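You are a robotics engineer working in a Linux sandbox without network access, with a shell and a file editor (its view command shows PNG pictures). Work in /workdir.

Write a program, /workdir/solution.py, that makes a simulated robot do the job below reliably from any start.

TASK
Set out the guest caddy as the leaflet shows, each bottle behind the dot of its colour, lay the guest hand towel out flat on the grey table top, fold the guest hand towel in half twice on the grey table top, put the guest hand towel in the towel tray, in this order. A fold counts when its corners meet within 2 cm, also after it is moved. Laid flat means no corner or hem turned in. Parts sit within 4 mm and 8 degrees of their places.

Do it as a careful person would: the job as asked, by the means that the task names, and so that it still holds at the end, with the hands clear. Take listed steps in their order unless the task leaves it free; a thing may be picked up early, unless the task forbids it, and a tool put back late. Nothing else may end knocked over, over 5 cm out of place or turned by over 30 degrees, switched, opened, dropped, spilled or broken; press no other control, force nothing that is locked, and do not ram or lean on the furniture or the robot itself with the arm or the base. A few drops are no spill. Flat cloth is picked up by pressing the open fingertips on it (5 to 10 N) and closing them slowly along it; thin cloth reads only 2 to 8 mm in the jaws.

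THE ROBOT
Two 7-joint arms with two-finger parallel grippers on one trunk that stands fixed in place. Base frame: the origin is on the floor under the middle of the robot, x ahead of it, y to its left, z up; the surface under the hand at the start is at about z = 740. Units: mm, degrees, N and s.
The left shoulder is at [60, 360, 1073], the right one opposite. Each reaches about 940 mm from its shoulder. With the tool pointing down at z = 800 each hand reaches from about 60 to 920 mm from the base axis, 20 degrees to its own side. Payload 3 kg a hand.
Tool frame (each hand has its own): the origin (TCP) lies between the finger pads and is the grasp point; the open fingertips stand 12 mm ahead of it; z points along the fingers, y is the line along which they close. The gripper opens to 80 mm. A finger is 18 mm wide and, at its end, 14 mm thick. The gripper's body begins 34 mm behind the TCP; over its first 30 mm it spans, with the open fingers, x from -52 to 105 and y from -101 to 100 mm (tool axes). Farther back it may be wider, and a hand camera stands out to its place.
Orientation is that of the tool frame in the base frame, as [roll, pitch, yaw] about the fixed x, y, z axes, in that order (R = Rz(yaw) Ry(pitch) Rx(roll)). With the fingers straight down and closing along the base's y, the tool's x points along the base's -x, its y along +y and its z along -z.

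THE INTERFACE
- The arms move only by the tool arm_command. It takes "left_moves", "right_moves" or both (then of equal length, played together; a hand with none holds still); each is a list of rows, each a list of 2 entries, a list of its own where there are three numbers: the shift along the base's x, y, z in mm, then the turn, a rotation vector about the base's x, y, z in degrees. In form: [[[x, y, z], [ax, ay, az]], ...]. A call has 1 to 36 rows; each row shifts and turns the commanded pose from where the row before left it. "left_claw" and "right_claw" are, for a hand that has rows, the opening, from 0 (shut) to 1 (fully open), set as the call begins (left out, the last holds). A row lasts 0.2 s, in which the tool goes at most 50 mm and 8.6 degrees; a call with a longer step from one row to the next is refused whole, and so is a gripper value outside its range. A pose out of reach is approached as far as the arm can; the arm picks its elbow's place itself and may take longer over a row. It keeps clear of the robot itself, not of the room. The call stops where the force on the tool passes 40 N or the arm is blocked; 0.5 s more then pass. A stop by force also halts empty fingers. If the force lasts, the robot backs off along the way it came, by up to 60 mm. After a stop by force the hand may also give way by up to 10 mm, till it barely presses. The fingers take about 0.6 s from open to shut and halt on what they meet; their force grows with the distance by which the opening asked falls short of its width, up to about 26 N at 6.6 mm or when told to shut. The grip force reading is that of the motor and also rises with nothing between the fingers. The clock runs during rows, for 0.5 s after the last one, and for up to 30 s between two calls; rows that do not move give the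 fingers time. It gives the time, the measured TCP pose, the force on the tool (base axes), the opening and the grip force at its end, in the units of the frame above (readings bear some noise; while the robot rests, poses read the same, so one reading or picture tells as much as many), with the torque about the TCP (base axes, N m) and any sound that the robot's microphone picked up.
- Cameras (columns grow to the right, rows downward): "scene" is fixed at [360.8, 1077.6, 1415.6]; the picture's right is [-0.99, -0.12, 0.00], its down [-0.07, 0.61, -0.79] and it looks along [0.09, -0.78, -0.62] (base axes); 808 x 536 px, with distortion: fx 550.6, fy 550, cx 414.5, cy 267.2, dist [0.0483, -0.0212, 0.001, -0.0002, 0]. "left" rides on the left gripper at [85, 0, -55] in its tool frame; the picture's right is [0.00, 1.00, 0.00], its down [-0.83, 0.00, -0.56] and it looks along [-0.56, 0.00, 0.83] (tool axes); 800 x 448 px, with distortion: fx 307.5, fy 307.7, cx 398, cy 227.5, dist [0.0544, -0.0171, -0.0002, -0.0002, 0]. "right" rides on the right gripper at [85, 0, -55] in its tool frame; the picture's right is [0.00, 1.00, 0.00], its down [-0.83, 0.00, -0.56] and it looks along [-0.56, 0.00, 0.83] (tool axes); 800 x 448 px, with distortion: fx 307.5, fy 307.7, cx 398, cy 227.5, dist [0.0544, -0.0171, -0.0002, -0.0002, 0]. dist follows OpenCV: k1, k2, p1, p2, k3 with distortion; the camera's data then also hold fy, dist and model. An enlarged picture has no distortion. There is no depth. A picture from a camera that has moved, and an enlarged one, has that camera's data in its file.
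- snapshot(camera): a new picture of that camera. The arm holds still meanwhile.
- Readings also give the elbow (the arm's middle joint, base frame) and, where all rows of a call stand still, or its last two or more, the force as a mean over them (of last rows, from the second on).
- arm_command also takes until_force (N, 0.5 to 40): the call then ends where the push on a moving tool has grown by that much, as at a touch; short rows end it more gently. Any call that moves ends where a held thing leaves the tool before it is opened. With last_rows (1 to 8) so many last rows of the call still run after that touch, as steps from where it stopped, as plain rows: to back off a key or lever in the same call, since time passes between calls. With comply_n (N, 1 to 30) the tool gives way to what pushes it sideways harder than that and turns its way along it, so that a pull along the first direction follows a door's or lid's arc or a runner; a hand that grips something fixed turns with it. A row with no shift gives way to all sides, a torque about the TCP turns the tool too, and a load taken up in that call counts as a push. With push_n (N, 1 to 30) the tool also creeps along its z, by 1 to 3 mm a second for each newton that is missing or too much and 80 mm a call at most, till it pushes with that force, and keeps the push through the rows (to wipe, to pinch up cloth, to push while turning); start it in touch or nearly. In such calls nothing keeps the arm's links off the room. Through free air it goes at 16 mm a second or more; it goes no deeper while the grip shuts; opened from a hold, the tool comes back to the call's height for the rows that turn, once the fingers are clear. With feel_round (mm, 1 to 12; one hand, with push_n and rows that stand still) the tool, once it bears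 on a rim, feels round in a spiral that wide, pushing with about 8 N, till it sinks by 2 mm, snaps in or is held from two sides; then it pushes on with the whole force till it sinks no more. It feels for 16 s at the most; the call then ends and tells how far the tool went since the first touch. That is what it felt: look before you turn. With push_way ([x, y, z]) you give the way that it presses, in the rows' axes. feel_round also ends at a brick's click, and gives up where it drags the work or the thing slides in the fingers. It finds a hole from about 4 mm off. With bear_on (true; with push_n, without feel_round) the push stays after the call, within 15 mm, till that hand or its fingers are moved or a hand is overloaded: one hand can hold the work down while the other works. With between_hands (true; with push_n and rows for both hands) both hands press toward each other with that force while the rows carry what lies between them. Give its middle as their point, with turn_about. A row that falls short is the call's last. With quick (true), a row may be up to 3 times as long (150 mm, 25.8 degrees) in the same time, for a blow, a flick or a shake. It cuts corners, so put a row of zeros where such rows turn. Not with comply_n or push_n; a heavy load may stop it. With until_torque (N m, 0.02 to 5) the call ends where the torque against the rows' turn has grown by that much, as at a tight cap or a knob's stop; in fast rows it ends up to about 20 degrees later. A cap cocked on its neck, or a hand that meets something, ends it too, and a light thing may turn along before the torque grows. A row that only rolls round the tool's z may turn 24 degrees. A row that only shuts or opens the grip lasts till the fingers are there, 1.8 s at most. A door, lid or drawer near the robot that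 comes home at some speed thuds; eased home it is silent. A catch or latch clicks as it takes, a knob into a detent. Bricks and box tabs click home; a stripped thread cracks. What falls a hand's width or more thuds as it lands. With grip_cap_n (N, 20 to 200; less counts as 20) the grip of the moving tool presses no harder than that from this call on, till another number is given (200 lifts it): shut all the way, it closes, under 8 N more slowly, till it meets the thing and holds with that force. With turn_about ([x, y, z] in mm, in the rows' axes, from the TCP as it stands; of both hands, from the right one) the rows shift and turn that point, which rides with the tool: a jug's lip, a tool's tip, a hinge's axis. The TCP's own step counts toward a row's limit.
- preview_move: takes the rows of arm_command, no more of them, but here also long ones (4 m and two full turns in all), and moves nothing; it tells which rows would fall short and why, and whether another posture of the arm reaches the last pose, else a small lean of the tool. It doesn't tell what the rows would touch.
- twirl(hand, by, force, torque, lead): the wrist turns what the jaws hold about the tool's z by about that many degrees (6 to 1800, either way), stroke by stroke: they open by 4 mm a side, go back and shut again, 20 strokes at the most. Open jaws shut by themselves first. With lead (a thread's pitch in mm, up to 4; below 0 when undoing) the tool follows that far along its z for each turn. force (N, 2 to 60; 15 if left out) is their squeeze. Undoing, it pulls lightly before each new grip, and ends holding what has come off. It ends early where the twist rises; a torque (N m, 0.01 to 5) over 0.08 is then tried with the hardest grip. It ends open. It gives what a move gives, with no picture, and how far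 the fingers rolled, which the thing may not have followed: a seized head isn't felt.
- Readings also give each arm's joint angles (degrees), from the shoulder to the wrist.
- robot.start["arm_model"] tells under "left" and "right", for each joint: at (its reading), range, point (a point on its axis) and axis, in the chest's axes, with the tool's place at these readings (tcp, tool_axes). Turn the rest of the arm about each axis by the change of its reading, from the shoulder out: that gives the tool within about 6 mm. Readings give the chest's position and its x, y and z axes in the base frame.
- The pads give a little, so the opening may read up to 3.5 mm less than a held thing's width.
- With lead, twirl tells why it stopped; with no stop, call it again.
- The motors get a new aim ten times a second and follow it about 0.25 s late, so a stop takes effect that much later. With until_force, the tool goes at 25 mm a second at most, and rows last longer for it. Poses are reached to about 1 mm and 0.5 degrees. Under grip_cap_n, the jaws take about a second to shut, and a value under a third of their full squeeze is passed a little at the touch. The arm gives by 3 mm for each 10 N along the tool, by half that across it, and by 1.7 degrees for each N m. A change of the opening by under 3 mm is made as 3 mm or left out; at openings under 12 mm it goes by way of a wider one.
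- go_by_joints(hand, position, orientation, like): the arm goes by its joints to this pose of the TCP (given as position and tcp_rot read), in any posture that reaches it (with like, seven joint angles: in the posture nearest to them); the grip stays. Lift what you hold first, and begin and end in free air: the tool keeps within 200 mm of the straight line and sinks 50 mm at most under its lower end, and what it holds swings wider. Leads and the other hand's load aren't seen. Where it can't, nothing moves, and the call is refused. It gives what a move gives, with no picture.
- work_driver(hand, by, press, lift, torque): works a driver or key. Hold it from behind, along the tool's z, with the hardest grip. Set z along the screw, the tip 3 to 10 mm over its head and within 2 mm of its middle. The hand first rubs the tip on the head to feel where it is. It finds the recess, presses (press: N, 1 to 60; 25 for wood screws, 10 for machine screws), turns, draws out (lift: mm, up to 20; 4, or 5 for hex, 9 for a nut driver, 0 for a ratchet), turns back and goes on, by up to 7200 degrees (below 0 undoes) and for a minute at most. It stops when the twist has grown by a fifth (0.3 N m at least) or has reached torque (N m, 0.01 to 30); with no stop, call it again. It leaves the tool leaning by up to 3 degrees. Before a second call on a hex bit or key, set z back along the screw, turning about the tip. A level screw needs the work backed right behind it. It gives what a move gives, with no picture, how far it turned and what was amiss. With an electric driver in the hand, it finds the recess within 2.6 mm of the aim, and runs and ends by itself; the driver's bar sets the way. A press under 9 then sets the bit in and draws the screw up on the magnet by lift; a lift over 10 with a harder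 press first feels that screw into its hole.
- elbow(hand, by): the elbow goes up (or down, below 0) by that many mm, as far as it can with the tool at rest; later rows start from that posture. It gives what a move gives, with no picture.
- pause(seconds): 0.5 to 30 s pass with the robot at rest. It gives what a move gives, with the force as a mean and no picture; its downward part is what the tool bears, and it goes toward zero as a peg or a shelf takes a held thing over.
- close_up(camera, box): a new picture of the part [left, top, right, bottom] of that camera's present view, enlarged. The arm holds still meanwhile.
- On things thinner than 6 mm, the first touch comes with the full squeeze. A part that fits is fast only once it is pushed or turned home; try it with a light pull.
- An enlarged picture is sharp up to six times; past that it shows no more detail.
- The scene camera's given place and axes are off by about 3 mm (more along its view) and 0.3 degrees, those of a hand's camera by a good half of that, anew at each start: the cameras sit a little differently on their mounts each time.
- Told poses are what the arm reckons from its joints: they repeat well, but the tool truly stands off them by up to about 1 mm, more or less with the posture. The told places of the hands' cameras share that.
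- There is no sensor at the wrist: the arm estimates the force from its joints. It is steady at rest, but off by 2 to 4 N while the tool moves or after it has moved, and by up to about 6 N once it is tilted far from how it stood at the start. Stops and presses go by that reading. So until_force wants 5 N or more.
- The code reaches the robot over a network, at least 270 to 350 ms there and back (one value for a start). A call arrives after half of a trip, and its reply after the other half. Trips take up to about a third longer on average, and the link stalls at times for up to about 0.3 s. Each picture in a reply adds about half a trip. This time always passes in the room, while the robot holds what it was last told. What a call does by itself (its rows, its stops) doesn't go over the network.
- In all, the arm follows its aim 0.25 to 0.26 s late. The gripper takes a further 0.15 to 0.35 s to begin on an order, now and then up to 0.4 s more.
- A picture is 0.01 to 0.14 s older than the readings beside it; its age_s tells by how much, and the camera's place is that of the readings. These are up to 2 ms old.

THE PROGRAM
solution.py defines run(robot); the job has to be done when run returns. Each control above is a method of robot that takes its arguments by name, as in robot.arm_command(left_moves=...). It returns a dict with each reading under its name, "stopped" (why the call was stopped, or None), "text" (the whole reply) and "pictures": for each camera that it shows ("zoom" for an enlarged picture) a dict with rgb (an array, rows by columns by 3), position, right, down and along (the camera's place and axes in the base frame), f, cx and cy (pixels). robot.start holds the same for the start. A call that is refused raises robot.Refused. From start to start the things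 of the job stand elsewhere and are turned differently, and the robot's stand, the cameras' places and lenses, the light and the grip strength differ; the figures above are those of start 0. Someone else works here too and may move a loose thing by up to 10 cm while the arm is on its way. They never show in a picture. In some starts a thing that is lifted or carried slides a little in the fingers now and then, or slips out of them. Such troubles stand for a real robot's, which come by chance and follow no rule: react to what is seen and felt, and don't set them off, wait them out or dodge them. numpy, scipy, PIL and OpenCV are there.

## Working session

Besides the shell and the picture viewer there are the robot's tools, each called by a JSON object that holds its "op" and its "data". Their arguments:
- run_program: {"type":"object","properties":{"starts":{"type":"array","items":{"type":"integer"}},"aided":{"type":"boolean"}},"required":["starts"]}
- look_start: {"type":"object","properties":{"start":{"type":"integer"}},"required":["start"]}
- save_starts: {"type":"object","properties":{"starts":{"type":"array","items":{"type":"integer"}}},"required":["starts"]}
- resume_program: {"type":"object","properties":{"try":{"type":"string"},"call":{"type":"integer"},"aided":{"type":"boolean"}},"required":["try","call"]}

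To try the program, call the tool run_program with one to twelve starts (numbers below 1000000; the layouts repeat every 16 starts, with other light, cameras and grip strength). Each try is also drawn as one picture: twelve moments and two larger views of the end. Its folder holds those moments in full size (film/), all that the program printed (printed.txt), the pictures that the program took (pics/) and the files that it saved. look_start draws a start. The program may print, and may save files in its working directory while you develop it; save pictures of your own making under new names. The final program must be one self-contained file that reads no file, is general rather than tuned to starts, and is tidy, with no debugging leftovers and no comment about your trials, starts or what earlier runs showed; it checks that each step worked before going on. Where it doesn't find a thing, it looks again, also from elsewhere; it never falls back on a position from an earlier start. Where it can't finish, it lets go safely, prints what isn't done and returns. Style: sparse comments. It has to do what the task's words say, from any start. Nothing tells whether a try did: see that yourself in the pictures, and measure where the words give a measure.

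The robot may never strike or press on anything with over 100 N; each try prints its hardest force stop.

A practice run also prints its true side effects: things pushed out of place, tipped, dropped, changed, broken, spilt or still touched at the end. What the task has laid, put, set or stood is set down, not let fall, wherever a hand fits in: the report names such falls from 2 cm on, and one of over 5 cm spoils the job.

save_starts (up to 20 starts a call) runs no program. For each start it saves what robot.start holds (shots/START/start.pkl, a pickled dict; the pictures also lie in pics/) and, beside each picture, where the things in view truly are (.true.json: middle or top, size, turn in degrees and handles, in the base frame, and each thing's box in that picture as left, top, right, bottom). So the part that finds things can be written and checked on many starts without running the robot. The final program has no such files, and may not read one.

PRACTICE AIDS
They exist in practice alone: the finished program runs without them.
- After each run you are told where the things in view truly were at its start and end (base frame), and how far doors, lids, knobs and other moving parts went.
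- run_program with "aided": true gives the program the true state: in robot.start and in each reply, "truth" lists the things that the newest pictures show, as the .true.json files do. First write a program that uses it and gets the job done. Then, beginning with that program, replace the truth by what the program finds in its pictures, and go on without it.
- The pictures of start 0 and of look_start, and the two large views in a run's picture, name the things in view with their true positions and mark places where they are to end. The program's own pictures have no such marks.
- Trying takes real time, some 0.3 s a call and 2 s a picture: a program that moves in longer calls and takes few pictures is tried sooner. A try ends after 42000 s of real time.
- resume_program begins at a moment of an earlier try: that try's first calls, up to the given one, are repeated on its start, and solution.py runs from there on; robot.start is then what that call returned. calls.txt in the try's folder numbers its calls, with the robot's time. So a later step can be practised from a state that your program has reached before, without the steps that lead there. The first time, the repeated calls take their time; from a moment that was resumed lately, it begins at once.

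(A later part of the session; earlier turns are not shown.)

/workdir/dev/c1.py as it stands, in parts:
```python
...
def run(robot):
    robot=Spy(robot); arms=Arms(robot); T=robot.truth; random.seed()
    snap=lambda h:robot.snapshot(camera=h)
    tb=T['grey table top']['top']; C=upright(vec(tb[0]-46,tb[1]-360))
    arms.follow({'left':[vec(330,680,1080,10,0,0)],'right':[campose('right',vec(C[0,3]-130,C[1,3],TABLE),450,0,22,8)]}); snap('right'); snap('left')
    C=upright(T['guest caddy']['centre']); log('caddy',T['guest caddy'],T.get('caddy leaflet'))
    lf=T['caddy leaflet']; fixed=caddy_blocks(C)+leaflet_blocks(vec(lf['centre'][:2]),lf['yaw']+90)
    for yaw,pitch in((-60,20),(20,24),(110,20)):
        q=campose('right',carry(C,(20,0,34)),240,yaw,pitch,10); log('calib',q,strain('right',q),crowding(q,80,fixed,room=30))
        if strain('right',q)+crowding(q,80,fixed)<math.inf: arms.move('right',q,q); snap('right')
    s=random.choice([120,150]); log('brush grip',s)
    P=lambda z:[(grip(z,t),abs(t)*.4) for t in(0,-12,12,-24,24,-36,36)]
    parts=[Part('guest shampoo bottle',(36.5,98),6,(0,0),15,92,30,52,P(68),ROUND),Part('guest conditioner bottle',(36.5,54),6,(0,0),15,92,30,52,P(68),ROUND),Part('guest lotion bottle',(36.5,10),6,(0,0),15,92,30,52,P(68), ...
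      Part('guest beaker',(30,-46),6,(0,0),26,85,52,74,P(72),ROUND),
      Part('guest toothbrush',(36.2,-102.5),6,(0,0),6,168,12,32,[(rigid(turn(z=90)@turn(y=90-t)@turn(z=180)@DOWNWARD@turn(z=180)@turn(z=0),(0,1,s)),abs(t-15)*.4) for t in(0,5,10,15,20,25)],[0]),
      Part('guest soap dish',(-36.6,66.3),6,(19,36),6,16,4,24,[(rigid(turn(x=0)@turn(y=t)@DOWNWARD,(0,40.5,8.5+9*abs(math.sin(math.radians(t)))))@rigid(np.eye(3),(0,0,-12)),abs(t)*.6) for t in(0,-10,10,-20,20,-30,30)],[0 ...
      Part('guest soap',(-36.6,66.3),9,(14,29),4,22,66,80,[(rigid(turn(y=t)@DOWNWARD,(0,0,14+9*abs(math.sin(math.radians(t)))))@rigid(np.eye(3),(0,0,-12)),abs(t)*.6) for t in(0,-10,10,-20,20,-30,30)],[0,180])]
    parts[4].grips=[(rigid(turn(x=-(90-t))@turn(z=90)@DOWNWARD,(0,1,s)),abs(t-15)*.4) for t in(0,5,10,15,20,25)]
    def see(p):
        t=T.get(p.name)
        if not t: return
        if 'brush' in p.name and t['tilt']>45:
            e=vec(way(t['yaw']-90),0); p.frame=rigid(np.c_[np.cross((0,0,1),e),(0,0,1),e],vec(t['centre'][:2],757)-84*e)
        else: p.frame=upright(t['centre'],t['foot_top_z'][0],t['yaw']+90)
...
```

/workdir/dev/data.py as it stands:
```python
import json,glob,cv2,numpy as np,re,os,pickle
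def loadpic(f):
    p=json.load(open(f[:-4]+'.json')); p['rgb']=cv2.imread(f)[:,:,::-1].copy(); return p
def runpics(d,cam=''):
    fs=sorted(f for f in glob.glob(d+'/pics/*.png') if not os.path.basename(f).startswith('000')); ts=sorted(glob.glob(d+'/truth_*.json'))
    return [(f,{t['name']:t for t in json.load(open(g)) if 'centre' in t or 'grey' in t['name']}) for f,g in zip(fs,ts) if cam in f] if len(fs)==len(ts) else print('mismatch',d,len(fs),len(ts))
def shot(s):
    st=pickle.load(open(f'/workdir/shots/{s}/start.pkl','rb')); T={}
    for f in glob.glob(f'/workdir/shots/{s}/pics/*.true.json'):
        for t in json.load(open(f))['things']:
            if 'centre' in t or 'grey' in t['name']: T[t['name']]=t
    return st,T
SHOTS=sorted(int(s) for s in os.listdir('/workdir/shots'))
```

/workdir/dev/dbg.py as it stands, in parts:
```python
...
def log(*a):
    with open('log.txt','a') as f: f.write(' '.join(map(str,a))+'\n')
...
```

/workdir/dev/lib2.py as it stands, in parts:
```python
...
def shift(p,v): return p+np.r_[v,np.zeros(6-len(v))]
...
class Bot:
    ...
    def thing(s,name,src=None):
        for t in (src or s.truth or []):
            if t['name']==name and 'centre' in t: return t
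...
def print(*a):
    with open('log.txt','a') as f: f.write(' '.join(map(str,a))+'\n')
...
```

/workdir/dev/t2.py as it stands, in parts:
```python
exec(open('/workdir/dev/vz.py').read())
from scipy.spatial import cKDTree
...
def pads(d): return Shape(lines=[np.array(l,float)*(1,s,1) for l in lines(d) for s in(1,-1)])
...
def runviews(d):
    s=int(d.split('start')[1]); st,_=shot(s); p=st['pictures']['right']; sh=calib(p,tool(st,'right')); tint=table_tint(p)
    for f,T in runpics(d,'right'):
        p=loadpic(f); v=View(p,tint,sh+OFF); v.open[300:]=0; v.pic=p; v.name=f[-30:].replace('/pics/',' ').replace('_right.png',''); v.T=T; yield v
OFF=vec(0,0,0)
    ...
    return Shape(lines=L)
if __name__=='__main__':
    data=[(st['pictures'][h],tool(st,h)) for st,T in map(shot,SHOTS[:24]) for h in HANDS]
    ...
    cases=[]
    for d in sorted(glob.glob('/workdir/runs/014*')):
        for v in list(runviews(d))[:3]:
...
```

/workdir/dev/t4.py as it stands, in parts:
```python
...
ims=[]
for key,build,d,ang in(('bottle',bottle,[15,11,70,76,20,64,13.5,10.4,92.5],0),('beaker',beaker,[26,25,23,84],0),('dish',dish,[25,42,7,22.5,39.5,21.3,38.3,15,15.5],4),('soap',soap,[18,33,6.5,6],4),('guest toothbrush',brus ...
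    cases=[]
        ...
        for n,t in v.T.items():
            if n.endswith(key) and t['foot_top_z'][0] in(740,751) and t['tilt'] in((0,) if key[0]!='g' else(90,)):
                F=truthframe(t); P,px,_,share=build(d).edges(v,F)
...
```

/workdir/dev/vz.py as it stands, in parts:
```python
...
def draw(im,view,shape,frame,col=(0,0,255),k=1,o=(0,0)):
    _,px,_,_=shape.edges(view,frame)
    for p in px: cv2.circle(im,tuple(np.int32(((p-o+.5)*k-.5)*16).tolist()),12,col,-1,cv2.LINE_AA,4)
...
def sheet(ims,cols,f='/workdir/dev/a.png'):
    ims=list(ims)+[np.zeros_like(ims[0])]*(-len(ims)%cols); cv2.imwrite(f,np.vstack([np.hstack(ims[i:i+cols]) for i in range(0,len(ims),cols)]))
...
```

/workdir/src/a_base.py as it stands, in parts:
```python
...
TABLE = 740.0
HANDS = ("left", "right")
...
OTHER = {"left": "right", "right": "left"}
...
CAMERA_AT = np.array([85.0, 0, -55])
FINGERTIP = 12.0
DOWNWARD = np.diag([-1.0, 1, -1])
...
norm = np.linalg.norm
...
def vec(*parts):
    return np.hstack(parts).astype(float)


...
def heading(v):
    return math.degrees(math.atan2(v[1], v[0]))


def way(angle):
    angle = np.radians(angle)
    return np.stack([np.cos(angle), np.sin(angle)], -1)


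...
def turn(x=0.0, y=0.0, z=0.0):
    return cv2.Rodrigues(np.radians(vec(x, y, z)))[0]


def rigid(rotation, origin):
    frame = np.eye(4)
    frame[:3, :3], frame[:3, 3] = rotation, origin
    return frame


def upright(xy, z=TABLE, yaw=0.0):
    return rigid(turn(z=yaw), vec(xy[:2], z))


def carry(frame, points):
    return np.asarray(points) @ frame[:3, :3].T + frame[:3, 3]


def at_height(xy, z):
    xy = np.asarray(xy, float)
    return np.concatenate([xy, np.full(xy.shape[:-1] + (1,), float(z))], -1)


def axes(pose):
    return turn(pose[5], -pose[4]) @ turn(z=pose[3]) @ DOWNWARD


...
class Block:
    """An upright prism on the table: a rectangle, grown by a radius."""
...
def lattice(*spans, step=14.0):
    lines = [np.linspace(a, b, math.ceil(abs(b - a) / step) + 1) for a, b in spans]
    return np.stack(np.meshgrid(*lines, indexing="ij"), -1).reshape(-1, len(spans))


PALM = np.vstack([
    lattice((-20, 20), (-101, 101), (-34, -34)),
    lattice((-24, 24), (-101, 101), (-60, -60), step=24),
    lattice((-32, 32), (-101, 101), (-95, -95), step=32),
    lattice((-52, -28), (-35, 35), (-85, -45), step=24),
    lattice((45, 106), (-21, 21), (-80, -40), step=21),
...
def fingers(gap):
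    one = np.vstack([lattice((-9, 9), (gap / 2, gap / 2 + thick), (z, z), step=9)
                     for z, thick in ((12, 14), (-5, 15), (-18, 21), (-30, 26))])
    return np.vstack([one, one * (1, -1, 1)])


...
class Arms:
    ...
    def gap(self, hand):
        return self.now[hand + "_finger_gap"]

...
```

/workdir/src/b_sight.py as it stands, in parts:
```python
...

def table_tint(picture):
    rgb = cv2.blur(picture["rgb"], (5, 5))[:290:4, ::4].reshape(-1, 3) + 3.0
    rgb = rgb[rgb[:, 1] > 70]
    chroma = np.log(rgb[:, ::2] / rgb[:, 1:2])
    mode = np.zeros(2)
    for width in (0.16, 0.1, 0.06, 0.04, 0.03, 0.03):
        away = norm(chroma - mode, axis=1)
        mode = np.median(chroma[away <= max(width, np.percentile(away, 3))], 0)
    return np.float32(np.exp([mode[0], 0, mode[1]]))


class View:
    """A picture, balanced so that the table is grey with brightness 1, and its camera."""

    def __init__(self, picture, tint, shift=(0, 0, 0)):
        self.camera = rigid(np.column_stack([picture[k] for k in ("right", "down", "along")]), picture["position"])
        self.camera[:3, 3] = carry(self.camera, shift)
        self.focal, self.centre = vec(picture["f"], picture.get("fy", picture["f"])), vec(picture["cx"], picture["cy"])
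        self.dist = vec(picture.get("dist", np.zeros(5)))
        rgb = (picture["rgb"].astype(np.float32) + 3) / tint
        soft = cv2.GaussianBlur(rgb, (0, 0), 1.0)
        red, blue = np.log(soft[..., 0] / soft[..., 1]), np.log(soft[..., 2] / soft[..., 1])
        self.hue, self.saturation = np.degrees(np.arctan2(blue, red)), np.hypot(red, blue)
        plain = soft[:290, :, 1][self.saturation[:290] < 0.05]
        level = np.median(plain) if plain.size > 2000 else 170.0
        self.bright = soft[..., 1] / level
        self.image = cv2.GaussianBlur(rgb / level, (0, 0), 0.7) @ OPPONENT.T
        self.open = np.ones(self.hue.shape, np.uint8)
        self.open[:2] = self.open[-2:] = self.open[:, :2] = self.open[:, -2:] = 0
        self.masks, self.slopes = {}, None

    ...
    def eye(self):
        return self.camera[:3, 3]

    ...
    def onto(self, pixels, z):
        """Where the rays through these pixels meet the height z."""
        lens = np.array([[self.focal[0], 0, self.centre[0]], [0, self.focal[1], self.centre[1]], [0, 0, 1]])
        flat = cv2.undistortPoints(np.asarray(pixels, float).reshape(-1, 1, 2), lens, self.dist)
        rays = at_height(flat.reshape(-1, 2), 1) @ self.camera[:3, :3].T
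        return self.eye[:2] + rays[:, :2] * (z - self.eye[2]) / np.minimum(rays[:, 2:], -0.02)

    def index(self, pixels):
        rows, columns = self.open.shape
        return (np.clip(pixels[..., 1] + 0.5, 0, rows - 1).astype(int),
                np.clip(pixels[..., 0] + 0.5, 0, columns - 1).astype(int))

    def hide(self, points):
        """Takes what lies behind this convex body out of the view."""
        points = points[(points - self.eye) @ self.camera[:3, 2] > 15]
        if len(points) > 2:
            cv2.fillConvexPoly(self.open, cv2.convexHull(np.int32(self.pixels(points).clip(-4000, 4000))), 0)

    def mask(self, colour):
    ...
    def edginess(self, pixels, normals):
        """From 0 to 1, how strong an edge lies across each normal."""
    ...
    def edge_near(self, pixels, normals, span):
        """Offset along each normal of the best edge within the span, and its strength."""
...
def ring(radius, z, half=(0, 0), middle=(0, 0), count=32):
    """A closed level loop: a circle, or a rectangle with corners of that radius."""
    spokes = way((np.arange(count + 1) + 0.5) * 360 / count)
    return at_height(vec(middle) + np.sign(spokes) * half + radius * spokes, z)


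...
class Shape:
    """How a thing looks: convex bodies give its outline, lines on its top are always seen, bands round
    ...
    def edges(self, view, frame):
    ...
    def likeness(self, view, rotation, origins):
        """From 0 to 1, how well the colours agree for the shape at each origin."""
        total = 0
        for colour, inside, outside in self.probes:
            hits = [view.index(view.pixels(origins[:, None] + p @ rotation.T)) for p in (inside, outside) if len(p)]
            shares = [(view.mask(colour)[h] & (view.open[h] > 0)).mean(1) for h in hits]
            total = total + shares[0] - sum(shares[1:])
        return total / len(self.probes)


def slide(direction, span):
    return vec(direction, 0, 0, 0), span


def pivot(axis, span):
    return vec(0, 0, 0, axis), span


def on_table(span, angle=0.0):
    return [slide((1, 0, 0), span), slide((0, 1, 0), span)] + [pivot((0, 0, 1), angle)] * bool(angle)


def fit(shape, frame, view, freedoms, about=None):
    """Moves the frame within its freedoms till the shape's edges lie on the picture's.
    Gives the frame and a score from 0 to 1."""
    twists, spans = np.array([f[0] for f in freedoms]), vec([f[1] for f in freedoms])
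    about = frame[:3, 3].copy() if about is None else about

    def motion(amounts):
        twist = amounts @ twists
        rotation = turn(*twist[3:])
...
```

View /workdir/dev/a.png

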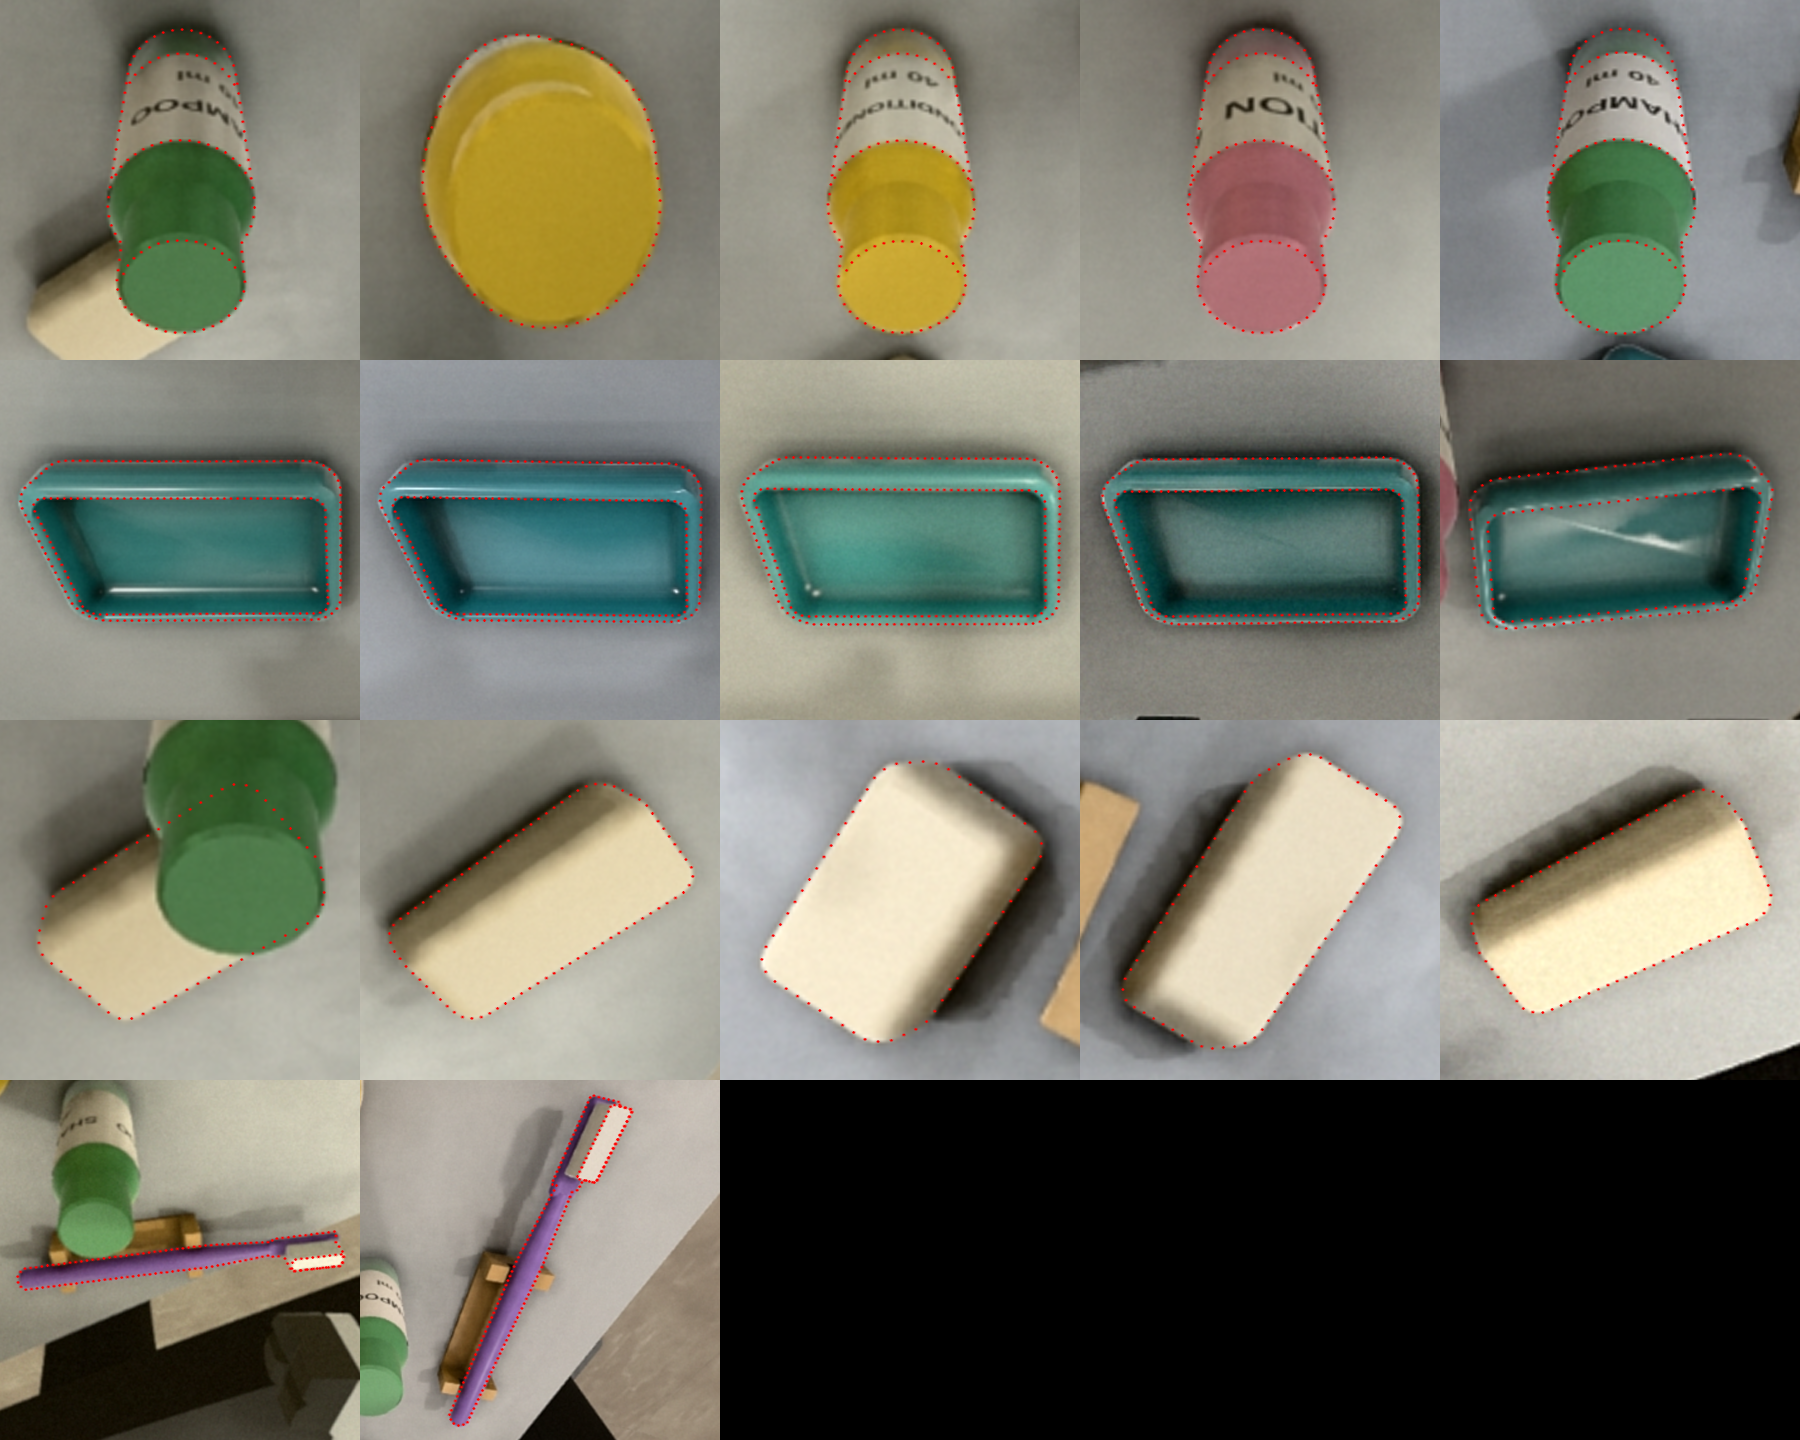

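```bash
cd /workdir; python - <<'EOF'
import re
s=open('src/b_sight.py').read()
a=s.index('def table_tint'); b=s.index('class View')
s=s[:a]+s[b:]
s=s.replace("def __init__(self, picture, tint, shift=(0, 0, 0)):","def __init__(self, picture, tint=np.float32(1), shift=(0, 0, 0)):")
a=s.index('def fit(shape'); 
s=s[:a]+'''def fit(shape, frame, views, freedoms, about=None):
    """Moves the frame within its freedoms till the shape's edges lie on those of the pictures.
    Gives the frame and a score from 0 to 1."""
    twists, spans = np.array([f[0] for f in freedoms]), vec([f[1] for f in freedoms])
    about = frame[:3, 3].copy() if about is None else about

    def motion(amounts):
        twist = amounts @ twists
        rotation = turn(*twist[3:])
        return rigid(rotation, about + twist[:3] - rotation @ about)

    score, total = 0.0, np.zeros(len(spans))
    for coarse, span in ((1, 0), (4, 0), (0, 3.0), (0, 2.0), (0, 1.5), (0, 1.5)):
        nudges = [motion(total + 0.1 * e) @ np.linalg.inv(motion(total)) for e in np.eye(len(spans))]
        sights, shares = [], []
        for view in views:
            points, pixels, normals, share = shape.edges(view, motion(total) @ frame)
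            if len(points) >= 10:
                drift = np.stack([view.pixels(carry(nudge, points)) - pixels for nudge in nudges]) * 10
                sights.append((view, pixels, normals, drift))
                shares.append(share)
        if not sights:
            return frame, 0.0
        across = np.vstack([(drift * normals).sum(-1).T for _, _, normals, drift in sights])
        if coarse:
            counts = np.maximum(spans / coarse * np.sqrt((across ** 2).mean(0)) / 1.1, 0.6)
            counts = (counts * min(1, (6000 / np.prod(2 * counts + 1)) ** (1 / len(spans)))).round()
            steps = [np.arange(-n, n + 1) * s / coarse / max(n, 1) for n, s in zip(counts, spans)]
            grid = np.stack(np.meshgrid(*steps), -1).reshape(-1, len(spans))
            some = slice(None, None, len(across) // 150 + 1)
            merit = np.hstack([view.edginess(pixels[some] + np.tensordot(grid, drift[:, some], 1), normals[some])
                               for view, pixels, normals, drift in sights]).mean(1)
            total += grid[np.argmax(merit - 0.01 * ((grid / spans) ** 2).sum(1))]
            continue
        offset, strength = np.hstack([view.edge_near(pixels, normals, span) for view, pixels, normals, _ in sights])
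        change = np.zeros(len(spans))
        for _ in range(4):
            weight = strength / (1 + ((offset - across @ change) / (0.3 * span)) ** 2)
            stiffness = across.T @ (across * weight[:, None]) + np.diag(1 / spans ** 2)
            change = np.linalg.solve(stiffness, across.T @ (offset * weight) - total / spans ** 2)
        total += change
        score = np.mean(strength * (np.abs(offset - across @ change) < 1.0))
    return motion(total) @ frame, float(score)


def search(shape, view, spots, z, rotations, freedoms, least=0.3, tries=3):
    """Looks for a shape at these spots of the table; gives (edge score, colour score, frame), best first."""
    origins, guesses = at_height(spots, z), []
    colour, inside, _ = shape.probes[0]
    for rotation in rotations:
        seeds = view.index(view.pixels(origins[:, None] + inside[::len(inside) // 5] @ rotation.T))
        near = origins[(view.mask(colour)[seeds] & (view.open[seeds] > 0)).sum(1) > 1]
        if len(near):
            likeness = shape.likeness(view, rotation, near)
            guesses += [(likeness[i], near[i], rotation) for i in np.argsort(-likeness)[:150] if likeness[i] > least]
    found, tried = [], []
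    for _, origin, rotation in sorted(guesses, key=lambda guess: -guess[0]):
        if len(tried) < tries and all(norm(origin - other) > 14 for other in tried):
            tried.append(origin)
            frame, score = fit(shape, rigid(rotation, origin), [view], freedoms)
            found.append((score, shape.matches(view, frame), frame))
    return sorted(found, key=lambda f: -f[0] - 0.5 * f[1])


def box(x, y, z):
    return lattice(x, y, z, step=1000)


def sides(*corners):
    return [np.array(pair, float) for pair in zip(corners, corners[1:])]


PADS = Shape(lines=[np.array(line) * (1, side, 1) for side in (1, -1) for line in (
    [(9, 41.5, 9.55), (9, 48, 9.55)], [(9, 49.6, 8), (9, 49.6, -4)], [(7, 48.7, -5.35), (-7, 48.7, -5.35)],
    [(-9, 48, -5.2), (-9, 41.5, -5.2)], [(-9, 40.35, -4), (-9, 40.35, 0)])])
PADS_BIAS = vec(-0.15, -0.6, 0.5)


def table_tint(picture):
    """The colour that the grey table has in this camera."""
    pixels = lattice((8, 790), (8, 296), step=5).astype(int)
    x = View(picture).onto(pixels, TABLE)[:, 0]
    pixels = pixels[np.abs(x - 510) <= max(110, np.percentile(np.abs(x - 510), 15))]
    rgb = cv2.blur(picture["rgb"], (5, 5))[pixels[:, 1], pixels[:, 0]] + 3.0
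    chroma, mode = np.log(rgb[:, ::2] / rgb[:, 1:2]), np.zeros(2)
    for width in (0.16, 0.1, 0.06, 0.04, 0.03, 0.03):
        away = norm(chroma - mode, axis=1)
        mode = np.median(chroma[away <= max(width, np.percentile(away, 3))], 0)
    return np.float32(np.exp([mode[0], 0, mode[1]]))


def looking(target, distance, yaw, slant):
    """A pose from which the hand's camera sees the target, well clear of the fingers."""
    pose = vec(0, 0, 0, yaw, (slant - 24) * way(yaw))
    pose[:3] = target - axes(pose) @ (CAMERA_AT + distance * turn(y=-24)[:, 2])
    return pose


class Eyes:
    """The hand cameras; the place of each is set right by the sight of its own finger pads."""

    def __init__(self, arms):
        self.arms, self.tint, self.shift, self.first = arms, {}, {}, {}
        for hand in HANDS:
            picture, tool = arms.robot.start["pictures"][hand], arms.frame(hand)
            self.tint[hand] = table_tint(picture)
            view = View(picture, self.tint[hand])
            seen, score = fit(PADS, tool, [view], [slide(*f) for f in zip(view.camera[:3, :3].T, (7, 7, 12))])
            self.shift[hand] = ((tool - seen)[:3, 3] @ view.camera[:3, :3] + PADS_BIAS) * (score > 0.45)
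            self.first[hand] = self.view(hand, picture)

    def view(self, hand, picture):
        view = View(picture, self.tint[hand], self.shift[hand])
        for each in HANDS:
            for finger in np.split(fingers(self.arms.gap(each)), 2):
                view.hide(carry(self.arms.frame(each), finger))
        view.hide(carry(self.arms.frame(OTHER[hand]), PALM))
        return view

    def look(self, hand):
        return self.view(hand, self.arms.robot.snapshot(camera=hand)["pictures"][hand])


'''
s=s.replace('''        return total / len(self.probes)
''','''        return total / len(self.probes)

    def matches(self, view, frame):
        return float(self.likeness(view, frame[:3, :3], frame[None, :3, 3])[0])
''')
s=s.replace("        sights, shares = [], []\n","        sights = []\n").replace("                shares.append(share)\n","").replace("points, pixels, normals, share = shape.edges(view, motion","points, pixels, normals, _ = shape.edges(view, motion")
open('src/b_sight.py','w').write(s)
EOF
cat > src/c_things.py <<'EOF'
# ---------------------------------------------------------------- the things

# In the caddy's frame, x leads away from the robot and z starts at the table.
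CADDY_FLOOR, CADDY_PLATE = 8.0, 34.4
DOTS = [vec(8.7, y, CADDY_PLATE) for y in (10, 54, 98)]
BOTTLE_HOLE_X = 36.5
BEAKER_HOLE, BRUSH_HOLE, DISH_SEAT = vec(30.4, -46), vec(36.6, -102), vec(-36.6, 66)
NOTHING = np.zeros((0, 3))


def level(x, y, z, step):
    return lattice(x, y, (z, z), step=step)


CADDY = Shape(
    lines=sides(*[(x, y, CADDY_PLATE) for x, y in ((-3.2, -124.7), (-3.2, 124.7), (66.7, 124.7), (66.7, -124.7),
                                                   (-3.2, -124.7))])
    + sides((-30, -124.7, 8), (-67, -124.7, 8), (-67, 124.7, 8), (-30, 124.7, 8))
    + [ring(15.9, CADDY_PLATE, middle=(BOTTLE_HOLE_X, dot[1])) for dot in DOTS]
    + [ring(5.4, CADDY_PLATE, middle=dot[:2]) for dot in DOTS]
    + [ring(26.9, CADDY_PLATE, middle=BEAKER_HOLE), ring(7, CADDY_PLATE, middle=BRUSH_HOLE)],
    probes=[("wood", np.vstack([level((2, 62), (-120, 120), 34, 30), level((-62, -40), (-120, 120), 8, 30)]),
             np.vstack([level((-76, -76), (-120, 120), 0, 30), level((74, 74), (-120, 120), 34, 30),
                        level((-60, 60), (-136, -136), 20, 20), level((-60, 60), (136, 136), 20, 20)]))])

# The leaflet's frame lies at the middle of its front edge; its face leans back.
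LEAFLET_LEAN = 0.545
LEAFLET = Shape(
    lines=sides((145, -210, 265), (0, -210, 1), (0, 210, 1), (145, 210, 265)),
    probes=[("white", np.array([(z * LEAFLET_LEAN, y, z) for z, y in lattice((6, 110), (-203, 203), step=26)]),
             np.vstack([level((-12, -12), (-200, 200), 0, 25),
                        [(z * LEAFLET_LEAN, y, z) for z in range(0, 50, 6) for y in (-222, 222)]]))])

TABLE_EDGE = Shape(lines=sides((0, -220, 0), (0, 220, 0)),
                   probes=[("table", level((8, 30), (-220, 220), 0, 22), level((-30, -8), (-220, 220), 0, 22))])

TRAY = Shape(bodies=[np.vstack([ring(14, z, (131, 96)) for z in (0, 35)])],
             probes=[("wood", np.vstack([level((-120, 120), (-84, 84), 10, 45), ring(10, 30, (128, 93), count=16)]),
                      np.array([(x, y, 17) for x, y in lattice((-168, 168), (-133, 133), step=34)
                                if abs(x) > 160 or abs(y) > 125]))])


def bottle_shape(colour):
    top = np.vstack([ring(8.5, 92, count=10), ring(3, 92, count=4), ring(8, 70, count=6)])
    return Shape([np.vstack([ring(13.5, 0), ring(15.05, 2), ring(15.05, 66.5), ring(11.5, 75)]),
                  np.vstack([ring(11.5, 75), ring(11.5, 90.3), ring(10.7, 91.3)])],
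                 bands=[ring(15.05, 19), ring(15.05, 64)], probes=[(colour, top, ring(27, 84, count=12))])


BEAKER = Shape([np.vstack([ring(25.2, 0), ring(26.2, 83.7)])], lines=[ring(23.05, 83.7)], bands=[ring(26.2, 83.7)],
               probes=[("ridge", ring(24.6, 84, count=24), ring(17, 84, count=12))])
BRUSH = Shape([np.vstack([ring(3.5, 0, count=12), ring(5.75, 3, count=12), ring(5.75, 104, count=12),
                          ring(3.3, 137, count=12)]),
               box((-5.3, 5.3), (-1.7, 1.7), (137, 168)), box((-4, 4), (2, 13.7), (142.3, 166))],
              lines=sides((-4, 13.7, 142.3), (4, 13.7, 142.3), (4, 13.7, 166), (-4, 13.7, 166), (-4, 13.7, 142.3)),
              probes=[("purple", lattice((0, 0), (0, 0), (4, 130), step=8),
                       np.array([(x, 0, z) for z in range(10, 170, 25) for x in (-14, 14)] + [(0, 0, -10), (0, 12, 154)]))])
DISH = Shape([np.vstack([ring(9.5, 13, (16, 32.8)), ring(9.5, 0, (14.6, 32.6))])], lines=[ring(4, 14.4, (17.2, 34.3))],
             probes=[("teal", level((-20, 20), (-36, 36), 12, 12), ring(6, 8, (30, 47), count=8))])
SOAP = Shape([np.vstack([ring(0.3 + 6.5 * math.cos(a), 11 + side * (4.5 + 6.5 * math.sin(a)), (11.3, 26.2))
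                         for a in (0, 0.5, 1, 1.57) for side in (1, -1)])],
             probes=[("cream", level((-12, 12), (-27, 27), 22, 9),
                      np.array([(x, y, 12) for x, y in lattice((-30, 30), (-45, 45), step=15)
                                if abs(x) > 29 or abs(y) > 44]))])


def lying(yaw):
    """A thing's z axis along the table toward yaw, with its y axis up."""
    return turn(z=yaw + 90) @ turn(x=90)


def from_above(tips, pitch):
    """A grip with the lowest edge of the fingertips at this point of the thing."""
    rotation = turn(y=pitch) @ DOWNWARD
    return rigid(rotation, vec(tips) + (0, 0, 9 * abs(rotation[2, 0])) - FINGERTIP * rotation[:, 2])


class Part:
    """A loose part. Grips are (cost, the tool's frame in the part's); turns about z leave it looking the same.
    Rests are the (height, rotations) in which it may be found. It goes to seat, over a rim that much higher."""

    def __init__(self, name, shape, size, width, spread, grips, turns, rests, seat=None, rim=26.0):
        self.name, self.shape, self.width, self.spread, self.seat, self.rim = name, shape, width, spread, seat, rim
        self.half, self.radius, self.height = vec(size[:2]), size[2], size[3]
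        self.grips, self.turns, self.rests = grips, turns, rests
        self.frame, self.home = None, False

    def middle(self):
        return carry(self.frame, (0, 0, self.height / 2))

    def block(self, frame):
        if frame[2, 2] > 0.7:
            return Block(frame[:3, 3], frame[2, 3] + self.height, self.half, heading(frame[:, 0]), self.radius)
        return Block(carry(frame, (0, 0, self.height / 2)), frame[2, 3] + self.radius,
                     (self.height / 2 - self.radius, 0), heading(frame[:, 2]), self.radius)

    def freedoms(self, rotation, span):
        if rotation[2, 2] > 0.7:
            return on_table(span, 0 if len(self.turns) > 2 else 9)
        return on_table(span, 5)


def round_part(name, shape, radius, height, grip_height, seat=None):
    grips = [(0.4 * abs(pitch), rigid(turn(y=pitch) @ DOWNWARD, (0, 0, grip_height + abs(pitch) / 5)))
             for pitch in (0, -12, 12, -24, 24, -36, 36, -48, 48, -66, 66)]
    rests = [(TABLE, [np.eye(3)]), (TABLE + radius, [lying(a) for a in range(0, 360, 10)])]
    return Part(name, shape, (0, 0, radius, height), 2 * radius, 2 * radius + 22, grips, range(0, 360, 15), rests, seat)


def make_parts():
    """In the leaflet's order."""
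    flat = [(TABLE, [turn(z=a) for a in range(0, 180, 12)])]
    pitches = (0, -10, 10, -20, 20, -30, 30)
    by_head = [(0.5 * abs(tilt - 15) + abs(roll), rigid(turn(z=roll) @ turn(x=tilt - 90) @ turn(z=90) @ DOWNWARD, (0, y, 151)))
               for tilt in (5, 10, 15, 20, 25) for roll in (0, -90, 90) for y in (1, 9)]
    brush_rests = [(z, [lying(a) for a in range(0, 360, 5)]) for z in (757, TABLE + 5.7)]
    return [round_part(colour + " bottle", bottle_shape(colour), 15, 92, 64) for colour in ("green", "yellow", "pink")] + [
        round_part("beaker", BEAKER, 26, 85, 70, vec(BEAKER_HOLE, CADDY_FLOOR)),
        Part("toothbrush", BRUSH, (0, 0, 6, 168), 10.5, 30, by_head, [0], brush_rests, vec(BRUSH_HOLE, CADDY_FLOOR)),
        Part("soap dish", DISH, (19, 36, 6, 16), 3.6, 20, [(0.8 * abs(p), from_above((0, 40.1, 7), p)) for p in pitches],
             [0, 180], flat, vec(DISH_SEAT, CADDY_FLOOR), 5),
        Part("soap", SOAP, (14, 29, 4, 22), 66, 80, [(0.8 * abs(p), from_above((0, 0, 13.5), p)) for p in pitches],
             [0, 180], flat, vec(DISH_SEAT, CADDY_FLOOR + 4), 12)]


EOF
cat > dev/t5.py <<'EOF'
exec(open('/workdir/dev/vz.py').read())
NAMES={'green bottle':'guest shampoo bottle','yellow bottle':'guest conditioner bottle','pink bottle':'guest lotion bottle','beaker':'guest beaker','toothbrush':'guest toothbrush','soap dish':'guest soap dish','soap':'guest soap'}
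def truthframe(t):
    if 'brush' in t['name'] and t['tilt']>45:
        e=vec(way(t['yaw']-90),0); return rigid(lying(t['yaw']-90),vec(t['centre'][:2],757)-84*e)
    return upright(t['centre'],t['foot_top_z'][0],t['yaw']+90)
class R0:
    def __init__(s,st): s.start=st
def eyes_of(s): return Eyes(Arms(R0(shot(s)[0])))
def runviews(d,cam='right',gap=80):
    E=eyes_of(int(d.split('start')[1]))
    for f,T in runpics(d,cam):
        p=loadpic(f); h='left' if 'left' in f else 'right'; v=View(p,E.tint[h],E.shift[h]); v.pic=p; v.name=f[-30:].replace('/pics/',' ').replace('_right.png',''); v.T=T
        v.tool=v.camera@np.linalg.inv(np.linalg.inv(E.arms.frame(h))@E.first[h].camera)
        if gap:
            for fg in np.split(fingers(gap),2): v.hide(carry(v.tool,fg))
        yield v
if __name__=='__main__':
  ims=[]
  for d in sorted(glob.glob('/workdir/runs/014*')):
    v=next(runviews(d)); E=eyes_of(int(d.split('start')[1])); t0=time.time(); out=[]; im=v.pic['rgb'][:,:,::-1].copy()
    spots=lattice((150,850),(-900,300),step=8)
    for w in(E.first['right'],v):
        r=search(CADDY,w,spots,TABLE,[turn(z=a) for a in range(-40,41,5)],on_table(10,4)); C=r[0][2]; out.append(f"caddy {r[0][0]:.2f}/{r[0][1]:.2f} {norm(C[:2,3]-v.T['guest caddy']['centre'][:2]):.1f}")
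        r=search(LEAFLET,w,C[:2,3]+lattice((80,260),(-200,200),step=8),TABLE,[turn(z=a) for a in range(-16,17,2)],on_table(10,2)); t=v.T['caddy leaflet']
        out.append(f"leaf {r[0][0]:.2f}/{r[0][1]:.2f} {norm(r[0][2][:2,3]+96.5*way(t['yaw']+90)-t['centre'][:2]):.1f}" if r else 'leaf none')
    if r: draw(im,v,LEAFLET,r[0][2])
    r=search(TABLE_EDGE,v,lattice((120,C[0,3]-70),(C[1,3],C[1,3]),step=4),TABLE,[np.eye(3)],[slide((1,0,0),8),pivot((0,0,1),2)],0.15); out.append(f"edge {r[0][0]:.2f}/{r[0][1]:.2f} {r[0][2][0,3]-v.T['grey table top']['top'][0]+340:.1f}" if r else 'edge none')
    print(v.name,*out,round(time.time()-t0,1),np.log(E.tint['right']/table_tint(v.pic))); out=[]
    for p in make_parts():
        t0=time.time(); z,rots=p.rests[0]; r=search(p.shape,v,lattice((150,C[0,3]+80),(-900,300),step=3 if p.name=='beaker' else 4),z,rots,p.freedoms(rots[0],8))
        if not r: out.append(p.name+' NONE'); continue
        draw(im,v,p.shape,r[0][2]); e=norm((r[0][2]-truthframe(v.T[NAMES[p.name]]))[:2,3]); alt=[f"({a[0]:.2f}/{a[1]:.2f})" for a in r[1:] if norm((a[2]-r[0][2])[:2,3])>5][:1]
        out.append(f"{p.name[:6]} {r[0][0]:.2f}/{r[0][1]:.2f} {e:.1f}{'!!' if e>5 else ''}{''.join(alt)}"+(f' {time.time()-t0:.0f}s' if time.time()-t0>1.5 else ''))
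    print('   ',' | '.join(out)); ims.append(im)
  sheet(ims[:4],2)
EOF
python dev/t5.py
```

```text
/014_start0 002 caddy 0.76/0.91 1.5 leaf 0.28/0.50 137.5 caddy 0.74/0.93 1.7 leaf 0.86/0.46 2.7 edge 0.71/0.81 -9.6 1.5 [ 0.  0. -0.]
    green  0.66/1.00 2.1(0.30/1.00) | yellow 0.80/1.00 2.1(0.29/0.70) | pink b 0.71/1.00 2.1 | beaker 0.76/1.00 2.4 | toothb 0.72/1.00 2.1(0.44/1.00) 4s | soap d 0.79/1.00 2.3 | soap 0.75/1.00 3.1(0.31/0.67)
/014_start1 002 caddy 0.81/0.96 1.5 leaf 0.35/0.55 106.7 caddy 0.75/0.93 1.7 leaf 0.68/0.49 48.6 edge 0.86/1.00 -10.1 1.6 [-0.  0. -0.]
    green  0.72/1.00 0.8 | yellow 0.79/1.00 1.3(0.32/0.65) | pink b 0.79/0.85 0.5(0.48/1.00) | beaker 0.79/1.00 1.5 | toothb 0.73/1.00 1.6(0.49/0.88) 4s | soap d 0.71/1.00 1.3 | soap 0.83/1.00 1.6
014_start12 002 caddy 0.73/0.71 2.8 leaf 0.34/0.53 14.4 caddy 0.65/0.91 3.4 leaf 0.85/0.55 1.2 edge 0.75/0.90 -12.8 1.7 [-0.  0.  0.]
    green  0.75/1.00 2.6 | yellow 0.77/1.00 3.3(0.28/0.65) | pink b 0.69/1.00 2.1(0.48/1.00) | beaker 0.77/1.00 3.1(0.20/0.12) | toothb 0.66/1.00 3.8(0.46/1.00) 4s | soap d 0.52/1.00 3.3 | soap 0.76/1.00 4.2(0.14/0.73)Traceback (most recent call last):
  File "/workdir/dev/t5.py", line 25, in <module>
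    r=search(LEAFLET,w,C[:2,3]+lattice((80,260),(-200,200),step=8),TABLE,[turn(z=a) for a in range(-16,17,2)],on_table(10,2)); t=v.T['caddy leaflet']
                                                                                                                                 ~~~^^^^^^^^^^^^^^^^^
KeyError: 'caddy leaflet'
```

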